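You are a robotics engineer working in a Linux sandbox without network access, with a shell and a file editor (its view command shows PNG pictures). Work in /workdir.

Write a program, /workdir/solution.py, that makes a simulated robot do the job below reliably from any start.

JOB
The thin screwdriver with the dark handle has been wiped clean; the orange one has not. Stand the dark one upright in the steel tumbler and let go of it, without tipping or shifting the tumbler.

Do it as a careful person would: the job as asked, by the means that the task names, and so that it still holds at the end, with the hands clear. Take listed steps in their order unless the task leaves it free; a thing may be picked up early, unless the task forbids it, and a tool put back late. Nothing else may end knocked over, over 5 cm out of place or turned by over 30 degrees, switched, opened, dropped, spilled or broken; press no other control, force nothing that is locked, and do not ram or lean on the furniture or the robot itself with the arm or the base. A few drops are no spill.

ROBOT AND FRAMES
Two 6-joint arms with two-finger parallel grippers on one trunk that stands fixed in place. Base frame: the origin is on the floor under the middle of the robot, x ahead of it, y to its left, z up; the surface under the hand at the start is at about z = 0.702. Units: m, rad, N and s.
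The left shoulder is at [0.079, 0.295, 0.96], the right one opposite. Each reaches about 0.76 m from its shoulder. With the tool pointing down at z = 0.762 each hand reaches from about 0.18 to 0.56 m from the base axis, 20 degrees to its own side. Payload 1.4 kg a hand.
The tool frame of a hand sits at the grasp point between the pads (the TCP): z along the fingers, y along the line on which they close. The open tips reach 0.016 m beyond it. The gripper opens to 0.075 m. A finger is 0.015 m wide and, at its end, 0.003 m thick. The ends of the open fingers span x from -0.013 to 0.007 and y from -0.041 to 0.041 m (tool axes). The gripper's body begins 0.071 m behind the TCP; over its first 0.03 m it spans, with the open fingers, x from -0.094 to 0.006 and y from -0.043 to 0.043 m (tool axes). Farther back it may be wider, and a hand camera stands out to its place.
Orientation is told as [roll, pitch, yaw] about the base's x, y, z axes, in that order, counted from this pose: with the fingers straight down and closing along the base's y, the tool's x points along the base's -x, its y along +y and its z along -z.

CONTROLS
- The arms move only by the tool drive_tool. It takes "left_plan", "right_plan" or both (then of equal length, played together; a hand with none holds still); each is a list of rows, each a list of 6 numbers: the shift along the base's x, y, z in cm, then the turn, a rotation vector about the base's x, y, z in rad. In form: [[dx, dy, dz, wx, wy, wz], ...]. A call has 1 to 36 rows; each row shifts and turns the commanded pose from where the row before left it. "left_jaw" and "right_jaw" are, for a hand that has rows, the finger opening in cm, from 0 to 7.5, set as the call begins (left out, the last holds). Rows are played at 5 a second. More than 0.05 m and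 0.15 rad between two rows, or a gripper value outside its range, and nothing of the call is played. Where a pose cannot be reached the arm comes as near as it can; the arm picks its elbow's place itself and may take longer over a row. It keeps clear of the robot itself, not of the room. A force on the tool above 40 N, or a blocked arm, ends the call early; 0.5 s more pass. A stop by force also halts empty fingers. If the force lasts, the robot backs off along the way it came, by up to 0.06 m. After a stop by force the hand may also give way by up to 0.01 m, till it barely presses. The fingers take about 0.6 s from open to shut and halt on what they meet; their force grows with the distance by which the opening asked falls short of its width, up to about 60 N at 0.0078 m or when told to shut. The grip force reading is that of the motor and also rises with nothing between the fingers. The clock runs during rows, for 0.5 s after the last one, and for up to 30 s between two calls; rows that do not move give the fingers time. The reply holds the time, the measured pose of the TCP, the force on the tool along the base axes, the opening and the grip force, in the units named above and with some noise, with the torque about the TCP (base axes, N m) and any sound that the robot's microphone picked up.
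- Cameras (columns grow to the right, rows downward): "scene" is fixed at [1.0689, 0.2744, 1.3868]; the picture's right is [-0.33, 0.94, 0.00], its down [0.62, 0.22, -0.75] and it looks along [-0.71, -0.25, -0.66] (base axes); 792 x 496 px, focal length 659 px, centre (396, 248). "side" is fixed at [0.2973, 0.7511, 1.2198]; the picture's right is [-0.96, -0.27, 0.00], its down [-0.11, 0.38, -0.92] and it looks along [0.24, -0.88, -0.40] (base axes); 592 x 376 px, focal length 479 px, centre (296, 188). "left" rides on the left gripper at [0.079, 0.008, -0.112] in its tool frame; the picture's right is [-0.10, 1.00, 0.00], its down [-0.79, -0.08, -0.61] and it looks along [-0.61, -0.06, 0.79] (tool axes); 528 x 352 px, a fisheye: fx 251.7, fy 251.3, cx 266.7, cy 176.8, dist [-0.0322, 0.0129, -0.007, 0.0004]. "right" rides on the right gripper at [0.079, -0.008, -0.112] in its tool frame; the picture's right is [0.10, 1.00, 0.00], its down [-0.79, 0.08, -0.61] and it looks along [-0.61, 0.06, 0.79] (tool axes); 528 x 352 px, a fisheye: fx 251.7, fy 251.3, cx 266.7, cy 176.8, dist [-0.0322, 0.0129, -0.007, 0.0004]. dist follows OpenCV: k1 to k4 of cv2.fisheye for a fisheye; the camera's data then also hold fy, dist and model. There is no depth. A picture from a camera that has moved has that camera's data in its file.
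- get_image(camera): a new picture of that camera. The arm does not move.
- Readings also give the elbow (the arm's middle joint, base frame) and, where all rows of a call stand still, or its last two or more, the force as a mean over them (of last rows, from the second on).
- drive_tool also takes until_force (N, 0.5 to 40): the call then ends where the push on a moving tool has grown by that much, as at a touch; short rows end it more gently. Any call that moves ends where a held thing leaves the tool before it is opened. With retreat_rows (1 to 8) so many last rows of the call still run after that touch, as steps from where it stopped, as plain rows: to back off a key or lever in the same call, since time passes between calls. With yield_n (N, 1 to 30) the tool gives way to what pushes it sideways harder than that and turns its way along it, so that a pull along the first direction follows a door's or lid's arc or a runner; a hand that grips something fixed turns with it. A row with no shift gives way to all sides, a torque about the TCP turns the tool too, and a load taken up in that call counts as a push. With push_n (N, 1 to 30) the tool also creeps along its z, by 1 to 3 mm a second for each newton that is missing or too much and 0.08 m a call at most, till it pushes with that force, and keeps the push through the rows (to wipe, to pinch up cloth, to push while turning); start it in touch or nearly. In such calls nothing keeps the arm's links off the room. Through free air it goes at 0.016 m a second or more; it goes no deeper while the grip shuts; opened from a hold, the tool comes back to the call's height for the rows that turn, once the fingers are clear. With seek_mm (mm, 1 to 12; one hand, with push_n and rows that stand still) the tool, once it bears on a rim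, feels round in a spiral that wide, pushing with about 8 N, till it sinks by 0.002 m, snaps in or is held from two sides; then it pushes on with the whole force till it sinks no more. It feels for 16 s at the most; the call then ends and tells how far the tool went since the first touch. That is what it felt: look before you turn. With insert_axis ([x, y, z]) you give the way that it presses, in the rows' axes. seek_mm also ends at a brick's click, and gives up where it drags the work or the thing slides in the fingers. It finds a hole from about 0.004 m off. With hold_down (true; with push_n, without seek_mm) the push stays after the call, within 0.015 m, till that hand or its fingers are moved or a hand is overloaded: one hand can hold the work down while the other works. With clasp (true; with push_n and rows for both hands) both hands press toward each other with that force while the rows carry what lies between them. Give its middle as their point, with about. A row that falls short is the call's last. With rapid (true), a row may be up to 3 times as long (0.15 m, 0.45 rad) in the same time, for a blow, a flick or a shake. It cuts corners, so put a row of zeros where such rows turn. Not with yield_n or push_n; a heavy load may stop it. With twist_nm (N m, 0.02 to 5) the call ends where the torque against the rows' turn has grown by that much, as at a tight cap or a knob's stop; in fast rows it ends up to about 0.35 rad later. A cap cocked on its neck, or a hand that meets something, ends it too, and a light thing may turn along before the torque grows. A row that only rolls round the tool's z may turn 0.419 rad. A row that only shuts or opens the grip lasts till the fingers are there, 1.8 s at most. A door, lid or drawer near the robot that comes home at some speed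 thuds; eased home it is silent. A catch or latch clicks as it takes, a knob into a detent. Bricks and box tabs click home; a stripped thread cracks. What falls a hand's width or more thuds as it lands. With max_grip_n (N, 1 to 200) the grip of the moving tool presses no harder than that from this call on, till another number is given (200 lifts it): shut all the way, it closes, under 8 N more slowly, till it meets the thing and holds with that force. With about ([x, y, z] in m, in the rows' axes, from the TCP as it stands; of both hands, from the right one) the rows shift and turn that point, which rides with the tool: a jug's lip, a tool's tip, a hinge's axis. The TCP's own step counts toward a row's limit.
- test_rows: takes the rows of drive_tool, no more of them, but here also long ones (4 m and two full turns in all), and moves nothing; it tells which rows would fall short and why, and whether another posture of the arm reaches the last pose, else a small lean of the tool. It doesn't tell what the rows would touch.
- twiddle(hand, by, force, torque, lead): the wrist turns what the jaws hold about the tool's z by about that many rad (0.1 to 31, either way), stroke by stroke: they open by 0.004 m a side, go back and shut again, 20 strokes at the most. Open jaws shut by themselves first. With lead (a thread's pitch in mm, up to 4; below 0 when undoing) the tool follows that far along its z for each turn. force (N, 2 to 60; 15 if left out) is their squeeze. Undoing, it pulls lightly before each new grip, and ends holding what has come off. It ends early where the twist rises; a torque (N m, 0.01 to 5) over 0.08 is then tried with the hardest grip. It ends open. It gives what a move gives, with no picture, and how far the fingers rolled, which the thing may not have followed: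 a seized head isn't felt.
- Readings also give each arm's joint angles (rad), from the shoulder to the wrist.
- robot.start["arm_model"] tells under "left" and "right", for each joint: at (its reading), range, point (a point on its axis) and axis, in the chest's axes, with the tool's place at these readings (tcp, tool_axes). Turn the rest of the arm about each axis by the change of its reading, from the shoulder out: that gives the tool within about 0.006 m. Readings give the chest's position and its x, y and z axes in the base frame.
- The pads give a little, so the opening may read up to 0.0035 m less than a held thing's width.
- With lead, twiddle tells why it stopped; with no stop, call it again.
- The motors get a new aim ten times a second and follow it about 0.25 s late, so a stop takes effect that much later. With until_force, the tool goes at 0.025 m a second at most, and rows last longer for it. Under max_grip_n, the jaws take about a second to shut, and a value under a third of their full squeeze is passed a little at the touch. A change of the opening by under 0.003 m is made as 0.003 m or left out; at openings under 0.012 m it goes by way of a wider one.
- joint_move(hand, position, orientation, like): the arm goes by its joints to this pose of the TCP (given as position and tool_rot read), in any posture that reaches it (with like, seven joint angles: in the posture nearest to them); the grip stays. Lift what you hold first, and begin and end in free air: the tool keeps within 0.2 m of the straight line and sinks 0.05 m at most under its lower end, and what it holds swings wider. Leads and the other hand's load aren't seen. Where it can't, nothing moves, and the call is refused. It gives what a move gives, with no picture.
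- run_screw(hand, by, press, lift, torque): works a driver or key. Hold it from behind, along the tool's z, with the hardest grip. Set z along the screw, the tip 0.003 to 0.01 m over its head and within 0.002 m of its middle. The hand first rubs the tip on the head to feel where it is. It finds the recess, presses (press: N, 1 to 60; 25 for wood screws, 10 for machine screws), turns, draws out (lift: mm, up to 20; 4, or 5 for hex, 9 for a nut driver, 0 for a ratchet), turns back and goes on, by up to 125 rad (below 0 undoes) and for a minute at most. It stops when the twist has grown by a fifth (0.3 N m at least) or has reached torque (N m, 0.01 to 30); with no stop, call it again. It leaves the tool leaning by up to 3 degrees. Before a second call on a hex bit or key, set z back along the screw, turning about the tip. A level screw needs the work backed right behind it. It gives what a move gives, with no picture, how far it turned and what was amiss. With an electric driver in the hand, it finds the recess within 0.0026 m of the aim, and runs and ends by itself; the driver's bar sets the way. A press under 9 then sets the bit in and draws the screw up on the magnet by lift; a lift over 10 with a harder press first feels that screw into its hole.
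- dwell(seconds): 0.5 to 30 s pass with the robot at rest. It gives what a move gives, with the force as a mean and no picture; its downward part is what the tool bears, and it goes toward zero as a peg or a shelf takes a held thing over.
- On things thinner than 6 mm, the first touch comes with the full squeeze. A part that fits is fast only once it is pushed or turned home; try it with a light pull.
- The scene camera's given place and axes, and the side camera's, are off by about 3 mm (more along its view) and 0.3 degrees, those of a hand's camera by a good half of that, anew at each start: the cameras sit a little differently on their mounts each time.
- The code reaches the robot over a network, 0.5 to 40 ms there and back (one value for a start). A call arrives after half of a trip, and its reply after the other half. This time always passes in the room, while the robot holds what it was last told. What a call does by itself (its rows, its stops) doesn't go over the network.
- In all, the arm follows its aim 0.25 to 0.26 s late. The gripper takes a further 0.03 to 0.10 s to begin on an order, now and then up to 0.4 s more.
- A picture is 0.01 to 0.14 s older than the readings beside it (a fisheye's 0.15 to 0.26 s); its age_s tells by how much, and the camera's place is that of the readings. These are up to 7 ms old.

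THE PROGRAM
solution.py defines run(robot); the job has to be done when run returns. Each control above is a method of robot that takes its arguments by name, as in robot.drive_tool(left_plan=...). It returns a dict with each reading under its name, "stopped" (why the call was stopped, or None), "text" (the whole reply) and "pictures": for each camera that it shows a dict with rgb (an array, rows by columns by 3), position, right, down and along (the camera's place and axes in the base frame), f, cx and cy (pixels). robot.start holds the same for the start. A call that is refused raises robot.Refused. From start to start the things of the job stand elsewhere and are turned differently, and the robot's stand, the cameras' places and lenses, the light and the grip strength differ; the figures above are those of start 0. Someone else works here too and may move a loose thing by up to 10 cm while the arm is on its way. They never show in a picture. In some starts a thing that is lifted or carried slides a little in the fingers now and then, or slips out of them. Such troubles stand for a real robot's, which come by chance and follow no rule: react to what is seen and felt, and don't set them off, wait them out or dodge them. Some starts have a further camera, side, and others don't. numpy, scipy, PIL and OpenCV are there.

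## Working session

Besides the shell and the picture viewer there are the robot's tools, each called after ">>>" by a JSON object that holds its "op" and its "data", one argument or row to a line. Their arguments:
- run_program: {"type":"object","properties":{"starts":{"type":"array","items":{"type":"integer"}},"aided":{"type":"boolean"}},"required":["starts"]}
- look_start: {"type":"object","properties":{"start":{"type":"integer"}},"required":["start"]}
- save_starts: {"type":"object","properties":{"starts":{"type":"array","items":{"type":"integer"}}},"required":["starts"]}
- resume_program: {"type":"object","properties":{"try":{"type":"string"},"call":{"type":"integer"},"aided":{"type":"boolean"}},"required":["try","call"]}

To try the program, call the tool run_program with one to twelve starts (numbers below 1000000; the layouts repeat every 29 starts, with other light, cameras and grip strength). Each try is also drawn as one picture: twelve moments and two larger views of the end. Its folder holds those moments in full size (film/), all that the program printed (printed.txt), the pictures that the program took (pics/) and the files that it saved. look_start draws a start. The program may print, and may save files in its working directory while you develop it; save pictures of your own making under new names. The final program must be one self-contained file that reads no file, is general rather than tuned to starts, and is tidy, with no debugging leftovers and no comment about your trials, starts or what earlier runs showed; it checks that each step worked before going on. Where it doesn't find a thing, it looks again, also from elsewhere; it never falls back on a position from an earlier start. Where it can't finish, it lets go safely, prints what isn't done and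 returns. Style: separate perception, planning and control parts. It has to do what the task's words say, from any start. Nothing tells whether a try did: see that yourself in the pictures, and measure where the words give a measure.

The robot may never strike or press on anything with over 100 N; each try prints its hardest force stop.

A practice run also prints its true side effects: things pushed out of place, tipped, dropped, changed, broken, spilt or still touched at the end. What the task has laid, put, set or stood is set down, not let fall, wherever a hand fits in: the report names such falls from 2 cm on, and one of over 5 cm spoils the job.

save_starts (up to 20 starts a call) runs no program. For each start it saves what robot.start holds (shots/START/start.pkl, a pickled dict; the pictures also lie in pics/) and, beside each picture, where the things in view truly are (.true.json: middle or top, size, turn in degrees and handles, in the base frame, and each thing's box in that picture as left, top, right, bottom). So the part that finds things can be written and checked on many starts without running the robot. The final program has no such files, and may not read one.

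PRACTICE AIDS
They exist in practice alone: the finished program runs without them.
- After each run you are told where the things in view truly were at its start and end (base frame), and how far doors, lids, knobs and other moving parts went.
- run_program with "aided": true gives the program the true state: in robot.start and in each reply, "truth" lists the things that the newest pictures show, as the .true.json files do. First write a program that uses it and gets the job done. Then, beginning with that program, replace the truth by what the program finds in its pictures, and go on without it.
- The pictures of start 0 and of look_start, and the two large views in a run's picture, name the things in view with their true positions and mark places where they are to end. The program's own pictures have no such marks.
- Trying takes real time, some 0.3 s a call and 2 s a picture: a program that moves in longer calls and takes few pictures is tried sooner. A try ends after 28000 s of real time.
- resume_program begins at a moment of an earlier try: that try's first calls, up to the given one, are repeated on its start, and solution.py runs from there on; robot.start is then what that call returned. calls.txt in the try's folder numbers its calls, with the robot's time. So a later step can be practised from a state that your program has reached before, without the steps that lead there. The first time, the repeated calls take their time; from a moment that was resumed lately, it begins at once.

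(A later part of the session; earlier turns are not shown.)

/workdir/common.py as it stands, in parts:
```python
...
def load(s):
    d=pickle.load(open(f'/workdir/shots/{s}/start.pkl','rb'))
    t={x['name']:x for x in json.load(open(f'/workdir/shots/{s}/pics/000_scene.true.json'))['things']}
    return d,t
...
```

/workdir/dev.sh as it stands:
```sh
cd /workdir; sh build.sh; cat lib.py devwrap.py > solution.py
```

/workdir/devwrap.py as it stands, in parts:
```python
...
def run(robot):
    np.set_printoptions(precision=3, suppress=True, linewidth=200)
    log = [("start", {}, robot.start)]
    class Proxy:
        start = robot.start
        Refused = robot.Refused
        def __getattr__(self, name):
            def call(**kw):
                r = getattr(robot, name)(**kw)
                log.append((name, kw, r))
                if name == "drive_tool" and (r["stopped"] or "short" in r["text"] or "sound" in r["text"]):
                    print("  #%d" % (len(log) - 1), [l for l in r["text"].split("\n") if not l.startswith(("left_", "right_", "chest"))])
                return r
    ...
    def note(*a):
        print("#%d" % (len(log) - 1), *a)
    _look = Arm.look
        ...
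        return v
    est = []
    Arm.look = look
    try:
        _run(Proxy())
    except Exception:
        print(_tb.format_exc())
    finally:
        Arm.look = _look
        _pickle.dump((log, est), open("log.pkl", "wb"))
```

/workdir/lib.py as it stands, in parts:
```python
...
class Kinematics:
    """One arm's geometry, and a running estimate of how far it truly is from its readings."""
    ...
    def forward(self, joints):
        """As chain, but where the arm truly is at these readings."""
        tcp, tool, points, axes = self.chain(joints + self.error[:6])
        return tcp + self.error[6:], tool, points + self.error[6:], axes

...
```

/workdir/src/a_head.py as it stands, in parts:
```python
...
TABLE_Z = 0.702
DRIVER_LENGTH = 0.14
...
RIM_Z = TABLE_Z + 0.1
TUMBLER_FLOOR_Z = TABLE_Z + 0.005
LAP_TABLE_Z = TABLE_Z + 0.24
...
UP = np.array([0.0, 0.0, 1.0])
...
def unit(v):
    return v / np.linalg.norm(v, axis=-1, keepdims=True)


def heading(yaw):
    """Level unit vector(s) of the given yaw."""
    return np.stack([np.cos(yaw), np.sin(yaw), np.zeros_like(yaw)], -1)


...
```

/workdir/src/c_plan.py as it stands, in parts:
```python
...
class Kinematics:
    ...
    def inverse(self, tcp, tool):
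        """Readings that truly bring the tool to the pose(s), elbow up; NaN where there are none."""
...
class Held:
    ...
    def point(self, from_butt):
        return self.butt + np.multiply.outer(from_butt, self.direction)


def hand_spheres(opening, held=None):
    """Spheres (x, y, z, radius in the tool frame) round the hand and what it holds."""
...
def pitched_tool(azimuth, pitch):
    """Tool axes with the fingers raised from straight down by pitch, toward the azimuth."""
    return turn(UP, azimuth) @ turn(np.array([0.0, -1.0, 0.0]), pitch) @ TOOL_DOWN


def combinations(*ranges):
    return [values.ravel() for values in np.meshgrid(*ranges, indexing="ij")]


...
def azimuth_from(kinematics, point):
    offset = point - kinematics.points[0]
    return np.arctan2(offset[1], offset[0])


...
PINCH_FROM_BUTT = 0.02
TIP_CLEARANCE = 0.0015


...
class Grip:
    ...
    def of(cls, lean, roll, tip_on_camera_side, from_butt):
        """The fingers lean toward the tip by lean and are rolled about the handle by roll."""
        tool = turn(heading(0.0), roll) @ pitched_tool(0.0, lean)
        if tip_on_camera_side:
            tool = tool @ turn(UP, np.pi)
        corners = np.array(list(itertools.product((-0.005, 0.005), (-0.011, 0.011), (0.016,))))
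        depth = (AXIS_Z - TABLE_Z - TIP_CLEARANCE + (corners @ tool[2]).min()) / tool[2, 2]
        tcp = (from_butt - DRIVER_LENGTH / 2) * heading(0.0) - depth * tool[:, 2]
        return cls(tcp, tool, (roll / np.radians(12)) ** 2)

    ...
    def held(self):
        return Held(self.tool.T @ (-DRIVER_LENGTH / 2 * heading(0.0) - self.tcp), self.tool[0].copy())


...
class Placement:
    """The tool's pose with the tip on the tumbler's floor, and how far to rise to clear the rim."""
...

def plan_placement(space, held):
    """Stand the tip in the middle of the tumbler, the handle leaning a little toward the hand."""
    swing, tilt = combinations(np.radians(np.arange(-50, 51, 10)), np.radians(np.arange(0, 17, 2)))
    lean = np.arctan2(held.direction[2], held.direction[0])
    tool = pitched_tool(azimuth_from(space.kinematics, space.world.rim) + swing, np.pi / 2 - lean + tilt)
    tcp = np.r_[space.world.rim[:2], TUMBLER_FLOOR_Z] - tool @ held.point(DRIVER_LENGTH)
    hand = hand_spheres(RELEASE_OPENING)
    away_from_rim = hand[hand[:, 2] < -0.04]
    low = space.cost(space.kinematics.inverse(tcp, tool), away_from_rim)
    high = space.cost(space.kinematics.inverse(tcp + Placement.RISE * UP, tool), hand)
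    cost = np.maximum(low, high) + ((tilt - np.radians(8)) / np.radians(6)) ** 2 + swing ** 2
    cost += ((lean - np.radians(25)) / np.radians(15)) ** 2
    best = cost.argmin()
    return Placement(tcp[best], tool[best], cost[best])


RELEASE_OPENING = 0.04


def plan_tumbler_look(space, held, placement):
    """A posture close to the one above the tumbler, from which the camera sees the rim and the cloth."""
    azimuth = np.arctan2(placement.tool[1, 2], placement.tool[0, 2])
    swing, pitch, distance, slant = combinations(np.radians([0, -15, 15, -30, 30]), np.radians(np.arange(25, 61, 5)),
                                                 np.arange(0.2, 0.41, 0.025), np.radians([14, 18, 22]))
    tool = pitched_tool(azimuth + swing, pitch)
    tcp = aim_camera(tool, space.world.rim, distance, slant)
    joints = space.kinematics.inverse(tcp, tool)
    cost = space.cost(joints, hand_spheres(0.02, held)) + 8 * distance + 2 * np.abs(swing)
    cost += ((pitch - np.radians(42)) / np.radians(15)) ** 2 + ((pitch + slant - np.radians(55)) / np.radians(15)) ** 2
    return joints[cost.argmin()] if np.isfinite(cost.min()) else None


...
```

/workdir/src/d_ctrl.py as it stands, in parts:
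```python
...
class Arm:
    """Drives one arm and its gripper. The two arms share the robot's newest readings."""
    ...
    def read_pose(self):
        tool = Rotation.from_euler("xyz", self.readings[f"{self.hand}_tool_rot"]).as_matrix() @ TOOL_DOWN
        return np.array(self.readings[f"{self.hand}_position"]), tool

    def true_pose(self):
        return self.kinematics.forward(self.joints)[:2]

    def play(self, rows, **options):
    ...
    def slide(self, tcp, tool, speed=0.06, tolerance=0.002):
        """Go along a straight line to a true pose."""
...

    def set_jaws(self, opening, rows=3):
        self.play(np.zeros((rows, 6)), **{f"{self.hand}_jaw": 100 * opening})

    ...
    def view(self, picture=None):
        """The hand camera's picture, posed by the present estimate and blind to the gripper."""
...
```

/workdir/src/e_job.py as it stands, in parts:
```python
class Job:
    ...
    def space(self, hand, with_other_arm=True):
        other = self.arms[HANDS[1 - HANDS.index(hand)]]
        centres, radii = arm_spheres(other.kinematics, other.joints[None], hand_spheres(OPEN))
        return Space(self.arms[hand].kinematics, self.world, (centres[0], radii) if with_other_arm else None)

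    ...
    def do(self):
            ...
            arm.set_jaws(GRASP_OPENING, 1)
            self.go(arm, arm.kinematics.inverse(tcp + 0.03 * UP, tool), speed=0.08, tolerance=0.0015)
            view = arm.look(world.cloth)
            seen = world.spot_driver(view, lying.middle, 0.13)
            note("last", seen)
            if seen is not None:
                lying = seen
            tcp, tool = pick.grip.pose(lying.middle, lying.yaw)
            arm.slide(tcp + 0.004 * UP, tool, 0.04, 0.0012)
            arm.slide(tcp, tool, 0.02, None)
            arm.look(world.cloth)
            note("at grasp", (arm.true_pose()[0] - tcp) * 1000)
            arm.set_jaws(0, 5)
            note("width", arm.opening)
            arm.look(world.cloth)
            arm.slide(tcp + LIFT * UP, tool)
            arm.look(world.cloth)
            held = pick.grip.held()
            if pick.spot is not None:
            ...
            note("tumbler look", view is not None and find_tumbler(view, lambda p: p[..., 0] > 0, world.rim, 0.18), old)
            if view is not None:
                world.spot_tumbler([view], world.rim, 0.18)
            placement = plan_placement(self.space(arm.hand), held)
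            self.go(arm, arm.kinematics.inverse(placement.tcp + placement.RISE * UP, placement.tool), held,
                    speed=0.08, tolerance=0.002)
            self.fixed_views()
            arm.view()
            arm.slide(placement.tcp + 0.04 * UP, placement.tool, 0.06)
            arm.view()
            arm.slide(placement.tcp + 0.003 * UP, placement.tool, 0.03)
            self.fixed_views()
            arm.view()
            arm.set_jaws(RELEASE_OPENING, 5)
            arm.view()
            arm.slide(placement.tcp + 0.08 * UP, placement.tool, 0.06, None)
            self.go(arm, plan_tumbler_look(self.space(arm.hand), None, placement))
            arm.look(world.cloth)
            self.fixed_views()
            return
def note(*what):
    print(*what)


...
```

View /workdir/view/show.png

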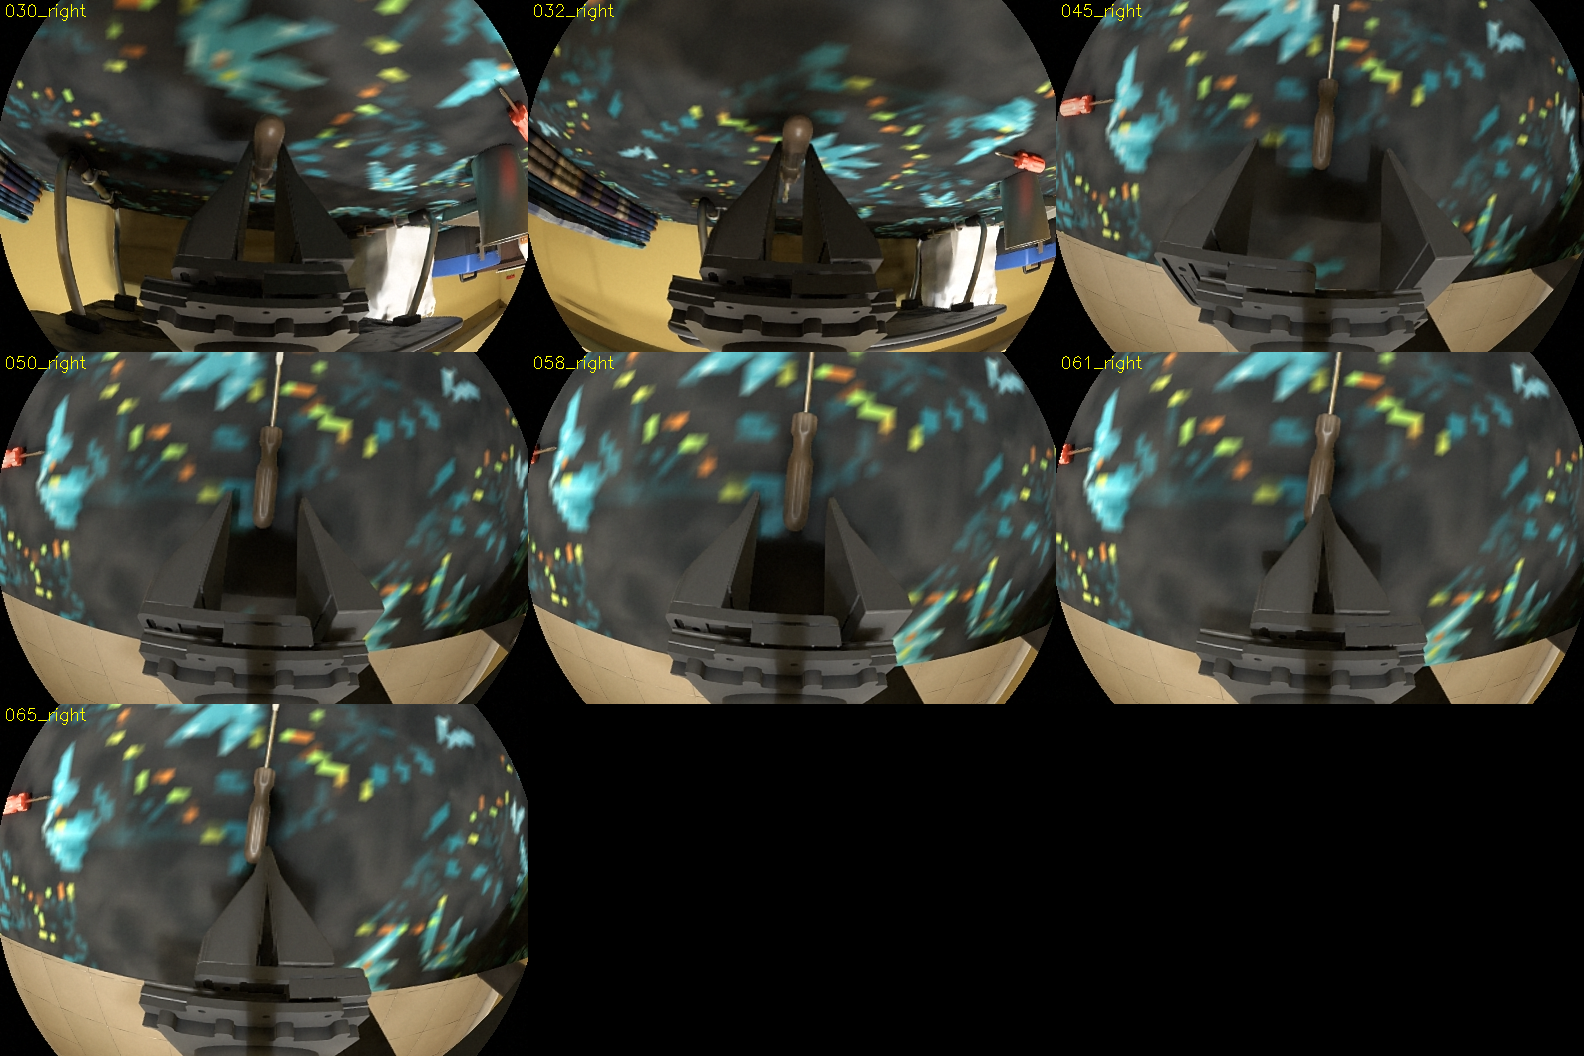

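```bash
cd /workdir && cat > solution.py <<'EOF'
import numpy as np
def run(robot):
    r=robot.start
    def show(tag,r): print(tag, np.round(np.array(r['right_position'])*1000,1), np.round(r['right_force'],1), np.round(r['right_tool_rot'],3), r.get('stopped'))
    r=robot.dwell(seconds=0.5); show('s',r)
    for i in range(10):
        r=robot.drive_tool(right_plan=[[0,0,-0.2,0,0,0],[0]*6,[0]*6]); show(f'd{2*i+2}',r)
    for i in range(8):
        r=robot.drive_tool(right_plan=[[0,0,0.4,0,0,0],[0]*6,[0]*6]); show(f'u{4*i+4}',r)
    for f in (2,3,5):
        r=robot.drive_tool(right_plan=[[0,0,1.0,0,0,0]]*2+[[0]*6]); show('up',r)
        r=robot.drive_tool(right_plan=[[0,0,-0.5,0,0,0]]*3+[[0]*6]); show('dn',r)
        r=robot.drive_tool(right_plan=[[0,0,-0.15,0,0,0]]*24,until_force=f); show(f'until{f}',r)
        r=robot.dwell(seconds=0.5); show('  rest',r)
    print(r['text'])
EOF
```

```text
(no output)
```

>>> {"op": "resume_program", "data": {
  "try": "005_start4",
  "call": 47
}}

```text
start 4: the program ran to its end; ended at 134 s after 31 calls; force stops 0; side effects: none; picture: runs/006_start4/film.png
truly, at the start (base frame, m): thin screwdriver middle [0.599, -0.203, 0.709], turned -32.0 degrees; steel tumbler middle [0.732, 0.036, 0.752], turned -44.0 degrees; large screwdriver middle [0.711, -0.407, 0.955], turned 51.0 degrees; short screwdriver middle [0.626, 0.023, 0.711], turned -135.0 degrees; studded bracket middle [0.761, -0.393, 0.956], turned -132.0 degrees
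truly, at the end (base frame, m): thin screwdriver middle [0.449, -0.174, 0.709], turned -46.0 degrees; steel tumbler middle [0.732, 0.036, 0.752], turned -44.0 degrees; short screwdriver middle [0.626, 0.023, 0.711], turned -135.0 degrees
] None
u16 [ 403.6 -115.2  718.8] [ 1.3  1.5 -2.1] [-0.033  0.433  2.409] None
u20 [ 402.3 -114.7  720.6] [ 1.6  2.2 -2.3] [-0.033  0.419  2.409] None
u24 [ 402.4 -114.8  724.2] [ 1.   2.6 -1.9] [-0.035  0.419  2.407] None
u28 [ 403.  -114.2  728.5] [ 1.   2.2 -2.2] [-0.037  0.419  2.407] None
u32 [ 403.2 -114.3  732.5] [ 1.3  2.  -2. ] [-0.035  0.419  2.407] None
up [ 403.2 -114.   752.2] [ 2.3  2.7 -3.1] [-0.037  0.419  2.407] None
dn [ 404.8 -112.4  745.5] [-1.2 -0.9  1.8] [-0.051  0.419  2.4  ] None
until2 [ 402.9 -114.3  743.1] [ 0.1 -0.3 -0.4] [-0.037  0.419  2.407] stopped in row 4 (right hand): the force on the tool changed by as much as was asked; the commanded pose now lies on the row's line, as far along as the tool got
  rest [ 402.7 -114.   742.9] [ 1.1  1.3 -0.7] [-0.037  0.417  2.407] None
up [ 402.7 -114.2  760.4] [ 2.5  2.5 -2.6] [-0.035  0.417  2.407] None
dn [ 404.5 -112.1  753.1] [-0.1  0.6  1.4] [-0.051  0.419  2.402] None
until3 [ 403.2 -114.3  751.8] [-1.1  0.6 -0.2] [-0.037  0.417  2.407] stopped in row 3 (right hand): the force on the tool changed by as much as was asked; the commanded pose now lies on the row's line, as far along as the tool got
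  rest [ 403.1 -113.9  751.7] [ 0.5  1.3 -0.2] [-0.037  0.417  2.407] None
up [ 401.6 -115.3  768. ] [ 0.5  1.1 -2. ] [-0.028  0.417  2.41 ] None
dn [ 404.7 -112.2  761.4] [-0.1 -0.1  1.2] [-0.051  0.419  2.402] None
until5 [ 403.1 -113.6  730.5] [0.3 0.8 0.6] [-0.044  0.419  2.403] stopped in row 22 (right hand): the force on the tool changed by as much as was asked; the commanded pose now lies on the row's line, as far along as the tool got
  rest [ 401.7 -114.8  729.5] [-0.4 -0.8 -1.3] [-0.035  0.41   2.407] None
time: 134.4
left_position: [0.2626, 0.4324, 1.0298]
left_tool_rot: [0.072, -0.245, 0.616]
left_force: [-0.6, 0.2, 0.0]
left_mean force: [0.15, 0.06, -0.21]
left_moment: [-0.01, -0.01, 0.03]
left_grip_width: 0.0751
left_gripper_force: 0.0
left_joint angles: [-0.531, -0.147, 0.0, 1.749, 1.302, 1.663, 0.084]
left_elbow: [0.0441, 0.2898, 1.2207]
right_position: [0.4017, -0.1148, 0.7295]
right_tool_rot: [-0.035, 0.41, 2.407]
right_force: [-0.4, -0.8, -1.3]
right_mean force: [-0.36, 0.38, -1.37]
right_moment: [0.02, -0.02, -0.03]
right_grip_width: 0.04
right_gripper_force: 0.0
right_joint angles: [0.773, 0.803, 0.0, 1.958, 0.316, 1.977, -1.655]
right_elbow: [0.21, -0.1531, 1.1432]
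chest position: [0.0001, -0.0001, 0.96]
chest axes: [[1.0, 0.0, 0.0], [0.0, 1.0, 0.0], [0.0, 0.0, 1.0]]
```

```bash
cd /workdir && head -16 runs/006_start4/printed.txt; python3 - <<'EOF'
import pickle,numpy as np
log,est=pickle.load(open('runs/005_start4/log.pkl','rb'))
np.set_printoptions(precision=1,suppress=True,linewidth=200)
for i in range(37,49):
    n,kw,r=log[i]
    if n=='drive_tool':
        rows=np.array(kw.get('right_plan')); print(i,len(rows),rows[:,:3].sum(0)*10,rows[:,3:].sum(0)*1000,'->',np.array(r['right_position'])*1000,np.array(r['right_tool_rot'])*1000,r['right_force'])
    else: print(i,n)
EOF
```

```text
s [ 403.3 -114.8  726.1] [-0.7 -1.7  1. ] [-0.038  0.41   2.407] None
d2 [ 403.7 -114.5  725.6] [-1.9 -1.5  2.1] [-0.04   0.41   2.405] None
d4 [ 403.5 -114.9  723.5] [-1.1 -2.2  2.3] [-0.038  0.41   2.407] None
d6 [ 403.2 -115.   721.6] [-0.9 -1.7  2.3] [-0.038  0.41   2.407] None
d8 [ 403.3 -115.   719.5] [-1.8 -1.3  1. ] [-0.038  0.41   2.405] None
d10 [ 403.5 -115.2  718.7] [-2.  -1.7  2.8] [-0.04   0.41   2.405] None
d12 [ 403.3 -114.7  718.4] [-2.2 -3.2  5.3] [-0.038  0.41   2.407] None
d14 [ 403.4 -115.1  718.2] [-2.8 -3.5  5.8] [-0.037  0.414  2.407] None
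d16 [ 403.3 -115.4  717.8] [-2.7 -2.6  6.3] [-0.035  0.421  2.407] None
d18 [ 403.4 -115.7  717.6] [-3.3 -1.4  7.4] [-0.033  0.431  2.408] None
d20 [ 403.4 -115.6  717.3] [-4.6 -2.6  8.4] [-0.033  0.434  2.408] None
u4 [ 403.4 -115.6  717.7] [-3.5 -0.6  5.4] [-0.033  0.436  2.409] None
u8 [ 403.5 -115.6  718.1] [-1.8  0.   3. ] [-0.033  0.436  2.409] None
u12 [ 403.8 -115.5  718.4] [-0.6  0.4  0.1] [-0.031  0.436  2.409] None
u16 [ 403.6 -115.2  718.8] [ 1.3  1.5 -2.1] [-0.033  0.433  2.409] None
u20 [ 402.3 -114.7  720.6] [ 1.6  2.2 -2.3] [-0.033  0.419  2.409] None
37 1 [0. 0. 0.] [0. 0. 0.] -> [ 405.9 -118.3  772.2] [ -24.  402. 2416.] [-0.8, -0.9, 1.0]
38 5 [ -0.9  -0.7 -19.7] [-0.4 -9.7 -0.6] -> [ 406.  -117.1  754.9] [ -39.  403. 2412.] [0.0, -0.1, 1.3]
39 2 [-0.8 -1.3 -1.8] [-8.5 -0.4 -1. ] -> [ 405.6 -118.4  752. ] [ -31.  408. 2414.] [-0.1, 0.6, 0.9]
40 get_image
41 7 [ -2.8   3.5 -24.8] [ 1.  -3.6 -3.3] -> [ 400.  -116.9  726.1] [ -21.  407. 2421.] [-1.8, -2.9, 2.3]
42 2 [2.1 1.2 0.7] [ 5.7 -8.4 -5.9] -> [ 404.4 -113.7  727. ] [ -42.  415. 2407.] [0.4, 0.7, 1.3]
43 2 [-1.7 -1.6 -0. ] [-1.9  7.6 -1.1] -> [ 402.1 -115.6  725.8] [ -33.  414. 2409.] [0.4, 0.9, -0.1]
44 2 [0.3 0.1 1. ] [2.7 2.3 0.3] -> [ 401.4 -117.   725.7] [ -26.  412. 2412.] [-0.5, 0.8, 0.8]
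45 2 [0.9 1.2 1.1] [ 5.6 -2.6  0.1] -> [ 401.4 -117.5  725.5] [ -26.  410. 2410.] [-0.2, 0.3, -0.9]
46 4 [ 1.3  2.3 -2.7] [ 6.1 -6.1  1.4] -> [ 403.4 -114.7  726.2] [ -38.  410. 2407.] [-2.0, -2.2, 2.0]
47 get_image
48 5 [0. 0. 0.] [0. 0. 0.] -> [ 406.1 -114.6  731.7] [ -44.  431. 2405.] [-1.3, -1.5, 2.4]
```

```bash
cd /workdir; cat > inhand.py <<'EOF'
import sys,glob,pickle,numpy as np,lib
np.set_printoptions(precision=1,suppress=True,linewidth=200)
for f in sorted(glob.glob(f'runs/{sys.argv[1]}/log.pkl')):
    log,est=pickle.load(open(f,'rb'))[:2]
    K={h:lib.Kinematics(log[0][2],h) for h in lib.HANDS}
    out=[];last=None;end=None;moves=[];prev={}
    for i,(n,kw,r) in enumerate(log):
        for c,h,e,_ in est:
            if c<=i: K[h].error=e
        t=r.get('truth')
        if t is None: continue
        d={x['name']:x for x in t}
        for k in ('steel tumbler','short screwdriver'):
            if k in d:
                c=np.array(d[k]['centre'])
                if k in prev and np.linalg.norm(c-prev[k])>0.0025: moves.append((i,k,(c-prev[k])*1000))
                prev[k]=c
        if 'thin screwdriver' not in d: continue
        s=d['thin screwdriver']; end=s
        if n!='drive_tool': continue
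        for h in lib.HANDS:
            if 0.007<r[h+'_grip_width']<0.021:
                tcp,tool,_,_=K[h].forward(np.array(r[h+'_joint angles'])[K[h].JOINTS])
                p=tool.T@(np.array(s['centre'])-tcp)*1000
                if last is None or np.linalg.norm(p-last)>6: out.append((i,p)); last=p
    H=end['foot_top_z'][1]-end['foot_top_z'][0]
    print(f.split('/')[1],'foot',end['foot_top_z'],'lean~%.0f'%np.degrees(np.arccos(min(1,(H-0.0075)/0.1330))),moves,' '.join(f'{i}:{p}' for i,p in out))
EOF
python3 inhand.py '00[45]_*'
```

```text
004_start2 foot [0.707, 0.835] lean~25 [] 13:[47.  15.3 37.6] 19:[34.9  2.4 46.8] 22:[42.7  2.7 47.6]
005_start0 foot [0.708, 0.833] lean~28 [] 13:[40.4  1.7 32.3] 19:[48.9 -8.3 26.9] 20:[40.9 -9.2 26.8] 21:[48.2 -8.6 30.3] 23:[43.  -3.  34.6]
005_start1 foot [0.706, 0.835] lean~24 [] 16:[ 37.1   0.4 -15.7] 23:[ 40.2  -3.2 -19.7] 48:[43.6 -4.1 34.4] 57:[40.5 -1.8 39.6]
005_start10 foot [0.706, 0.835] lean~24 [] 20:[45.7 -6.3 35.9] 27:[46.5  8.8 36.9] 34:[51.1  4.2 38.1]
005_start11 foot [0.706, 0.834] lean~25 [] 17:[51.1  8.2 32.6] 23:[59.5 11.7 26.7] 27:[53.5  4.9 26.8]
005_start12 foot [0.706, 0.835] lean~24 [] 14:[-39.7  -3.7  10.1] 43:[45.7  2.1 35.1] 49:[39.  -8.4 28.8] 52:[46.2  2.1 37.2]
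005_start3 foot [0.708, 0.833] lean~28 [] 16:[56.7 -3.4 43.3] 22:[57.6  7.3 43.9] 27:[57.5  0.3 45.9]
005_start4 foot [0.702, 0.715] lean~88 [] 17:[-41.  -11.7  38.5]
005_start5 foot [0.706, 0.836] lean~23 [] 19:[51.1  3.7 13.4] 49:[40.6  1.9 35.7] 57:[49.3  4.  36.5]
005_start6 foot [0.707, 0.834] lean~26 [] 16:[-35.3   5.7   7.3] 46:[39.7 -8.3 32.9] 53:[52.2 -2.4 28.9] 58:[42.7 -1.  29. ]
005_start7 foot [0.707, 0.834] lean~26 [] 17:[-46.    0.6  11.3] 49:[51.  -0.1 36.1] 54:[41.5 -0.5 36.2] 58:[48.6  2.1 34.4]
005_start8 foot [0.706, 0.835] lean~24 [] 17:[ 44.6 -12.4  30.1] 22:[46.2  3.4 40.9] 25:[55.6 -3.  43.5]
005_start9 foot [0.706, 0.835] lean~24 [] 14:[-45.2  -5.6  -3.5] 42:[54.2  0.2 39.5] 47:[44.4 -0.3 41.1] 61:[48.7  3.9 42.2]
```

```bash
cd /workdir && cat > exp_rel.py <<'EOF'
import numpy as np
def run(robot):
    def show(tag,r):
        d={x['name']:x for x in r['truth']}; s=d['thin screwdriver']; t=d['steel tumbler']
        print(tag, np.round(np.array(r['right_position'])*1000,1), r['right_force'], r['right_grip_width'], s['centre'],s['yaw'],s['tilt'],s['foot_top_z'],t['centre'])
    Z=[0]*6
    d=-np.array([np.cos(0.43),np.sin(0.43),0])
    r=robot.drive_tool(right_plan=[[0,0,0.6,0,0,0],Z]); show('up',r)
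    r=robot.drive_tool(right_plan=[[*(d*SH/3),0,0,0]]*3+[Z]); show('side',r)
    r=robot.drive_tool(right_plan=[[0,0,-0.3,0,0,0]]*6+[Z]); show('down',r)
    r=robot.drive_tool(right_plan=[Z]*3,right_jaw=1.8); show('ajar',r)
    r=robot.drive_tool(right_plan=[Z]*3,right_jaw=2.2); show('ajar',r)
    r=robot.drive_tool(right_plan=[Z]*3,right_jaw=4); show('open',r)
    r=robot.dwell(seconds=5); show('wait',r)
    r=robot.drive_tool(right_plan=[[0,0,1,0,0,0]]*8); show('gone',r)
    r=robot.dwell(seconds=30); show('wait',r)
EOF
(cat exp_rel.py; echo "SH=1.6") > solution.py
```

```text
(no output)
```

>>> {"op": "resume_program", "data": {
  "try": "004_start2",
  "call": 39,
  "aided": true
}}

```text
start 2: the program ran to its end; ended at 119 s after 9 calls; force stops 0; side effects: none; picture: runs/007_start2/film.png
truly, at the start (base frame, m): thin screwdriver middle [0.322, -0.133, 0.709], turned 99.0 degrees; steel tumbler middle [0.64, -0.023, 0.752], turned 166.0 degrees; short screwdriver middle [0.463, -0.018, 0.711], turned -135.0 degrees; large screwdriver middle [0.747, -0.372, 0.955], turned 51.0 degrees
truly, at the end (base frame, m): thin screwdriver middle [0.633, -0.026, 0.77], turned 21.0 degrees; steel tumbler middle [0.64, -0.023, 0.752], turned 166.0 degrees; short screwdriver middle [0.463, -0.018, 0.711], turned -135.0 degrees; studded bracket middle [0.796, -0.358, 0.956], turned -132.0 degrees; striped rag middle [0.947, -0.213, 0.954], its own corners [[1.053, -0.06, 0.942], [0.804, -0.255, 0.942], [0.932, -0.36, 0.942], [1.081, -0.24, 0.942]], 61% lying open; large screwdriver middle [0.747, -0.372, 0.955], turned 51.0 degrees; studded bracket middle [0.854, -0.374, 0.956], turned -116.0 degrees; screw packet middle [0.815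, -0.419, 0.947]
up [613.6 -33.5 840.2] [-2.2, -0.5, -0.3] 0.0142 [0.634, -0.022, 0.78] 26.0 99 [0.71, 0.851] [0.64, -0.023, 0.752]
side [601.9 -39.1 840.1] [3.3, 1.7, -1.8] 0.0142 [0.623, -0.028, 0.78] 26.0 99 [0.71, 0.851] [0.64, -0.023, 0.752]
down [603.9 -38.5 838.1] [-2.6, -1.3, 4.2] 0.0142 [0.626, -0.026, 0.78] 26.0 100 [0.71, 0.85] [0.64, -0.023, 0.752]
ajar [603.  -38.5 835.6] [-2.0, -0.7, 3.4] 0.0184 [0.633, -0.026, 0.77] 21.0 123 [0.707, 0.833] [0.64, -0.023, 0.752]
ajar [602.6 -38.8 834.4] [-2.5, -0.8, 4.4] 0.0223 [0.633, -0.026, 0.77] 21.0 123 [0.707, 0.833] [0.64, -0.023, 0.752]
open [600.9 -39.6 825.8] [-1.5, -0.4, 1.5] 0.0403 [0.633, -0.026, 0.77] 21.0 123 [0.707, 0.833] [0.64, -0.023, 0.752]
wait [600.7 -39.8 825.4] [-0.9, 0.0, 1.9] 0.0403 [0.633, -0.026, 0.77] 21.0 123 [0.707, 0.833] [0.64, -0.023, 0.752]
gone [595.4 -42.3 886.8] [-1.1, -0.4, -2.6] 0.0403 [0.633, -0.026, 0.77] 21.0 123 [0.708, 0.833] [0.64, -0.023, 0.752]
wait [596.7 -41.8 890. ] [0.8, 1.6, -3.0] 0.0403 [0.633, -0.026, 0.77] 21.0 123 [0.708, 0.833] [0.64, -0.023, 0.752]
```

```bash
cd /workdir && cat > exp_rel.py <<'EOF'
import numpy as np
def run(robot):
    def show(tag,r):
        d={x['name']:x for x in r['truth']}; s=d['thin screwdriver']; t=d['steel tumbler']
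        print(tag, np.round(np.array(r['right_position'])*1000,1), r['right_force'], r['right_grip_width'], s['centre'],s['yaw'],s['tilt'],s['foot_top_z'],t['centre'])
    Z=[0]*6
    d=-np.array([np.cos(0.43),np.sin(0.43),0])
    r=robot.drive_tool(right_plan=[[0,0,0.7,0,0,0],Z]); show('up',r)
    r=robot.drive_tool(right_plan=[[*(d*SH/3),0,0,0]]*3+[Z]); show('side',r)
    r=robot.drive_tool(right_plan=[Z]*3,right_jaw=1.8); show('ajar',r)
    r=robot.drive_tool(right_plan=[Z]*3,right_jaw=4); show('open',r)
    r=robot.dwell(seconds=5); show('wait',r)
EOF
(cat exp_rel.py; echo "SH=2.4") > solution.py
```

```text
(no output)
```

>>> {"op": "resume_program", "data": {
  "try": "004_start2",
  "call": 39,
  "aided": true
}}

```text
start 2: the program ran to its end; ended at 83 s after 5 calls; force stops 0; side effects: none; picture: runs/008_start2/film.png
truly, at the start (base frame, m): thin screwdriver middle [0.322, -0.133, 0.709], turned 99.0 degrees; steel tumbler middle [0.64, -0.023, 0.752], turned 166.0 degrees; short screwdriver middle [0.463, -0.018, 0.711], turned -135.0 degrees; large screwdriver middle [0.747, -0.372, 0.955], turned 51.0 degrees
truly, at the end (base frame, m): thin screwdriver middle [0.615, -0.032, 0.78], turned 26.0 degrees; steel tumbler middle [0.64, -0.023, 0.752], turned 166.0 degrees; short screwdriver middle [0.463, -0.018, 0.711], turned -135.0 degrees; studded bracket middle [0.796, -0.358, 0.956], turned -132.0 degrees; large screwdriver middle [0.747, -0.372, 0.955], turned 51.0 degrees; striped rag middle [0.947, -0.213, 0.954], its own corners [[1.053, -0.06, 0.942], [0.804, -0.255, 0.942], [0.932, -0.36, 0.942], [1.081, -0.24, 0.942]], 61% lying open; studded bracket middle [0.854, -0.374, 0.956], turned -116.0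 degrees
up [613.7 -33.7 840. ] [-0.8, 1.3, -0.8] 0.0142 [0.634, -0.022, 0.78] 26.0 99 [0.71, 0.851] [0.64, -0.023, 0.752]
side [594.2 -42.8 840.3] [3.5, 1.5, -1.7] 0.0142 [0.615, -0.032, 0.78] 26.0 99 [0.71, 0.851] [0.64, -0.023, 0.752]
ajar [591.5 -44.  836.6] [2.3, 0.9, -1.4] 0.0184 [0.615, -0.032, 0.78] 26.0 101 [0.71, 0.85] [0.64, -0.023, 0.752]
open [591.4 -44.1 836.5] [2.3, 1.1, -0.3] 0.0403 [0.615, -0.032, 0.78] 26.0 101 [0.71, 0.85] [0.64, -0.023, 0.752]
wait [591.3 -44.3 836.3] [1.8, 1.1, -0.7] 0.0403 [0.615, -0.032, 0.78] 26.0 101 [0.71, 0.85] [0.64, -0.023, 0.752]
```

```bash
cd /workdir && cat > exp_rel.py <<'EOF'
import numpy as np
def run(robot):
    def show(tag,r):
        d={x['name']:x for x in r['truth']}; s=d['thin screwdriver']; t=d['steel tumbler']
        print(tag, np.round(np.array(r['right_position'])*1000,1), r['right_force'], s['centre'],s['yaw'],s['tilt'],s['foot_top_z'],t['centre'])
    Z=[0]*6
    d=-np.array([np.cos(0.43),np.sin(0.43),0])
    r=robot.drive_tool(right_plan=[[0,0,UPP,0,0,0],Z])
    r=robot.drive_tool(right_plan=[[*(d*SH/3),0,0,0]]*3+[Z]); show('side',r)
    r=robot.drive_tool(right_plan=[Z]*3,right_jaw=4); show('open',r)
    r=robot.dwell(seconds=30); show('wait',r)
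EOF
(cat exp_rel.py; echo "SH=1.8;UPP=0.7") > solution.py
```

```text
(no output)
```

>>> {"op": "resume_program", "data": {
  "try": "004_start2",
  "call": 39,
  "aided": true
}}

```text
start 2: the program ran to its end; ended at 107 s after 4 calls; force stops 0; side effects: none; picture: runs/009_start2/film.png
truly, at the start (base frame, m): thin screwdriver middle [0.322, -0.133, 0.709], turned 99.0 degrees; steel tumbler middle [0.64, -0.023, 0.752], turned 166.0 degrees; short screwdriver middle [0.463, -0.018, 0.711], turned -135.0 degrees; large screwdriver middle [0.747, -0.372, 0.955], turned 51.0 degrees
truly, at the end (base frame, m): thin screwdriver middle [0.617, -0.029, 0.778], turned 29.0 degrees; steel tumbler middle [0.64, -0.023, 0.752], turned 166.0 degrees; short screwdriver middle [0.463, -0.018, 0.711], turned -135.0 degrees; studded bracket middle [0.796, -0.358, 0.956], turned -132.0 degrees; striped rag middle [0.947, -0.213, 0.954], its own corners [[1.053, -0.06, 0.942], [0.804, -0.255, 0.942], [0.932, -0.36, 0.942], [1.081, -0.24, 0.942]], 61% lying open; large screwdriver middle [0.747, -0.372, 0.955], turned 51.0 degrees; studded bracket middle [0.854, -0.374, 0.956], turned -116.0 degrees
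side [599.7 -40.4 840.4] [3.9, 1.7, -1.8] [0.62, -0.029, 0.78] 26.0 99 [0.71, 0.851] [0.64, -0.023, 0.752]
open [596.9 -41.5 836.6] [2.0, 0.7, -1.1] [0.617, -0.029, 0.778] 29.0 107 [0.709, 0.847] [0.64, -0.023, 0.752]
wait [596.3 -41.9 836.1] [0.8, 0.5, 0.0] [0.617, -0.029, 0.778] 29.0 107 [0.709, 0.847] [0.64, -0.023, 0.752]
```

```bash
cd /workdir && (cat exp_rel.py; echo "SH=2.2;UPP=1.2") > solution.py
```

```text
(no output)
```

>>> {"op": "resume_program", "data": {
  "try": "004_start2",
  "call": 39,
  "aided": true
}}

```text
start 2: the program ran to its end; ended at 107 s after 4 calls; force stops 0; side effects: none; picture: runs/010_start2/film.png
truly, at the start (base frame, m): thin screwdriver middle [0.322, -0.133, 0.709], turned 99.0 degrees; steel tumbler middle [0.64, -0.023, 0.752], turned 166.0 degrees; short screwdriver middle [0.463, -0.018, 0.711], turned -135.0 degrees; large screwdriver middle [0.747, -0.372, 0.955], turned 51.0 degrees
truly, at the end (base frame, m): thin screwdriver middle [0.614, -0.032, 0.78], turned 26.0 degrees; steel tumbler middle [0.64, -0.023, 0.752], turned 166.0 degrees; short screwdriver middle [0.463, -0.018, 0.711], turned -135.0 degrees; studded bracket middle [0.796, -0.358, 0.956], turned -132.0 degrees; large screwdriver middle [0.747, -0.372, 0.955], turned 51.0 degrees; striped rag middle [0.947, -0.213, 0.954], its own corners [[1.053, -0.06, 0.942], [0.804, -0.255, 0.942], [0.932, -0.36, 0.942], [1.081, -0.24, 0.942]], 61% lying open; studded bracket middle [0.854, -0.374, 0.956], turned -116.0 degrees
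side [594.1 -42.9 840.9] [3.8, 1.9, -1.4] [0.614, -0.032, 0.78] 26.0 98 [0.71, 0.851] [0.64, -0.023, 0.752]
open [593.6 -43.  840.2] [2.8, 1.7, -2.2] [0.614, -0.032, 0.78] 26.0 98 [0.71, 0.851] [0.64, -0.023, 0.752]
wait [592.5 -43.7 839.7] [2.2, 1.9, -2.6] [0.614, -0.032, 0.78] 26.0 98 [0.71, 0.851] [0.64, -0.023, 0.752]
```

```bash
cd /workdir
python3 - <<'EOF'
import re
def sub(f,a,b):
    s=open(f).read(); assert a in s,(f,a); open(f,'w').write(s.replace(a,b))
sub('src/a_head.py','TUMBLER_FLOOR_Z = TABLE_Z + 0.005','TUMBLER_FLOOR_Z = TABLE_Z + 0.009')
sub('src/c_plan.py','TIP_CLEARANCE = 0.0015\n','')
sub('src/c_plan.py',' - TIP_CLEARANCE + ',' + ')
s=open('src/c_plan.py').read()
a=s.index('def plan_placement'); b=s.index('def plan_tumbler_look')
s=s[:a]+'''def plan_placement(space, held):
    """Stand the tip a little off the tumbler's middle, the handle leaning that way on one finger.

    The opening finger then lowers the handle on to the rim; a free fall would kick the tip away.
    """
    swing, side = combinations(np.radians(np.arange(-50, 51, 10)), [-1.0, 1.0])
    azimuth = azimuth_from(space.kinematics, space.world.rim) + swing
    sideways = side[:, None] * heading(azimuth + np.pi / 2)
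    lean = np.arctan2(held.direction[2], held.direction[0])
    tool = pitched_tool(azimuth, np.pi / 2 - lean)
    wanted = unit(-UP - np.tan(RELEASE_LEAN) * sideways)
    tool = Rotation.from_rotvec(np.cross(tool @ held.direction, wanted)).as_matrix() @ tool
    tcp = np.r_[space.world.rim[:2], TUMBLER_FLOOR_Z] + TIP_OFFSET * sideways - tool @ held.point(DRIVER_LENGTH)
    hand = hand_spheres(RELEASE_OPENING)
    away_from_rim = hand[hand[:, 2] < -0.04]
    low = space.cost(space.kinematics.inverse(tcp, tool), away_from_rim)
    high = space.cost(space.kinematics.inverse(tcp + Placement.RISE * UP, tool), hand)
    cost = np.maximum(low, high) + swing ** 2 + ((lean - np.radians(22)) / np.radians(15)) ** 2
    best = cost.argmin()
    return Placement(tcp[best], tool[best], cost[best])


RELEASE_OPENING = 0.065
RELEASE_LEAN = np.radians(5)
TIP_OFFSET = 0.012


'''+s[b:]
open('src/c_plan.py','w').write(s)
sub('src/d_ctrl.py','''    def set_jaws(self''','''    def touch_down(self, reach):
        """Go on down in short steps till the tool stops following; returns how far it was sent beyond."""
        step, beyond = 0.003, 0.0
        for _ in range(round(reach / step)):
            before = self.read_pose()[0][2]
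            self.play([[0, 0, -100 * step, 0, 0, 0], np.zeros(6)])
            short = step - (before - self.read_pose()[0][2])
            note("      step", round(1000 * short, 1), self.readings[f"{self.hand}_force"][2])
            beyond = max(beyond + short, 0.0)
            if short > 0.55 * step:
                return beyond
        return None

    def set_jaws(self''')
sub('src/e_job.py','''            arm.slide(tcp + 0.004 * UP, tool, 0.04, 0.0012)
            arm.slide(tcp, tool, 0.02, None)
''','''            arm.slide(tcp + 0.02 * UP, tool, 0.04, 0.0015)
            arm.slide(tcp + 0.001 * UP, tool, 0.03, None)
            note("beyond", arm.touch_down(0.018))
''')
sub('src/e_job.py','''            arm.slide(placement.tcp + 0.04 * UP, placement.tool, 0.06)
            arm.view()
            arm.slide(placement.tcp + 0.003 * UP, placement.tool, 0.03)
''','''            arm.slide(placement.tcp + 0.03 * UP, placement.tool, 0.06)
            arm.view()
            arm.slide(placement.tcp + 0.004 * UP, placement.tool, 0.03, None)
            beyond = arm.touch_down(0.021)
            note("beyond", beyond, (arm.true_pose()[0] - placement.tcp) * 1000)
            arm.play([[0, 0, 100 * ((beyond or 0) + 0.005), 0, 0, 0], np.zeros(6)])
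''')
sub('devwrap.py','''        print("#%d" % (len(log) - 1), *a)''','''        print("#%d" % (len(log) - 1), *a, file=out)''')
sub('devwrap.py','''    log = [("start"''','''    out = open("notes.txt", "w")
    log = [("start"''')
sub('devwrap.py','''not l.startswith(("left_", "right_", "chest"))])''','''not l.startswith(("left_", "right_", "chest"))], file=out)''')
sub('devwrap.py','''        Arm.look = _look
''','''        Arm.look = _look
        out.close()
''')
sub('inhand.py',"np.degrees(np.arccos(min(1,(H-0.0075)/0.1330)))","np.degrees(np.arccos(min(1,(end['centre'][2]-end['foot_top_z'][0]-0.0015*(0.7805-end['centre'][2])**.5*22)/0.0700)))")
EOF
sh dev.sh
```

```text
(no output)
```

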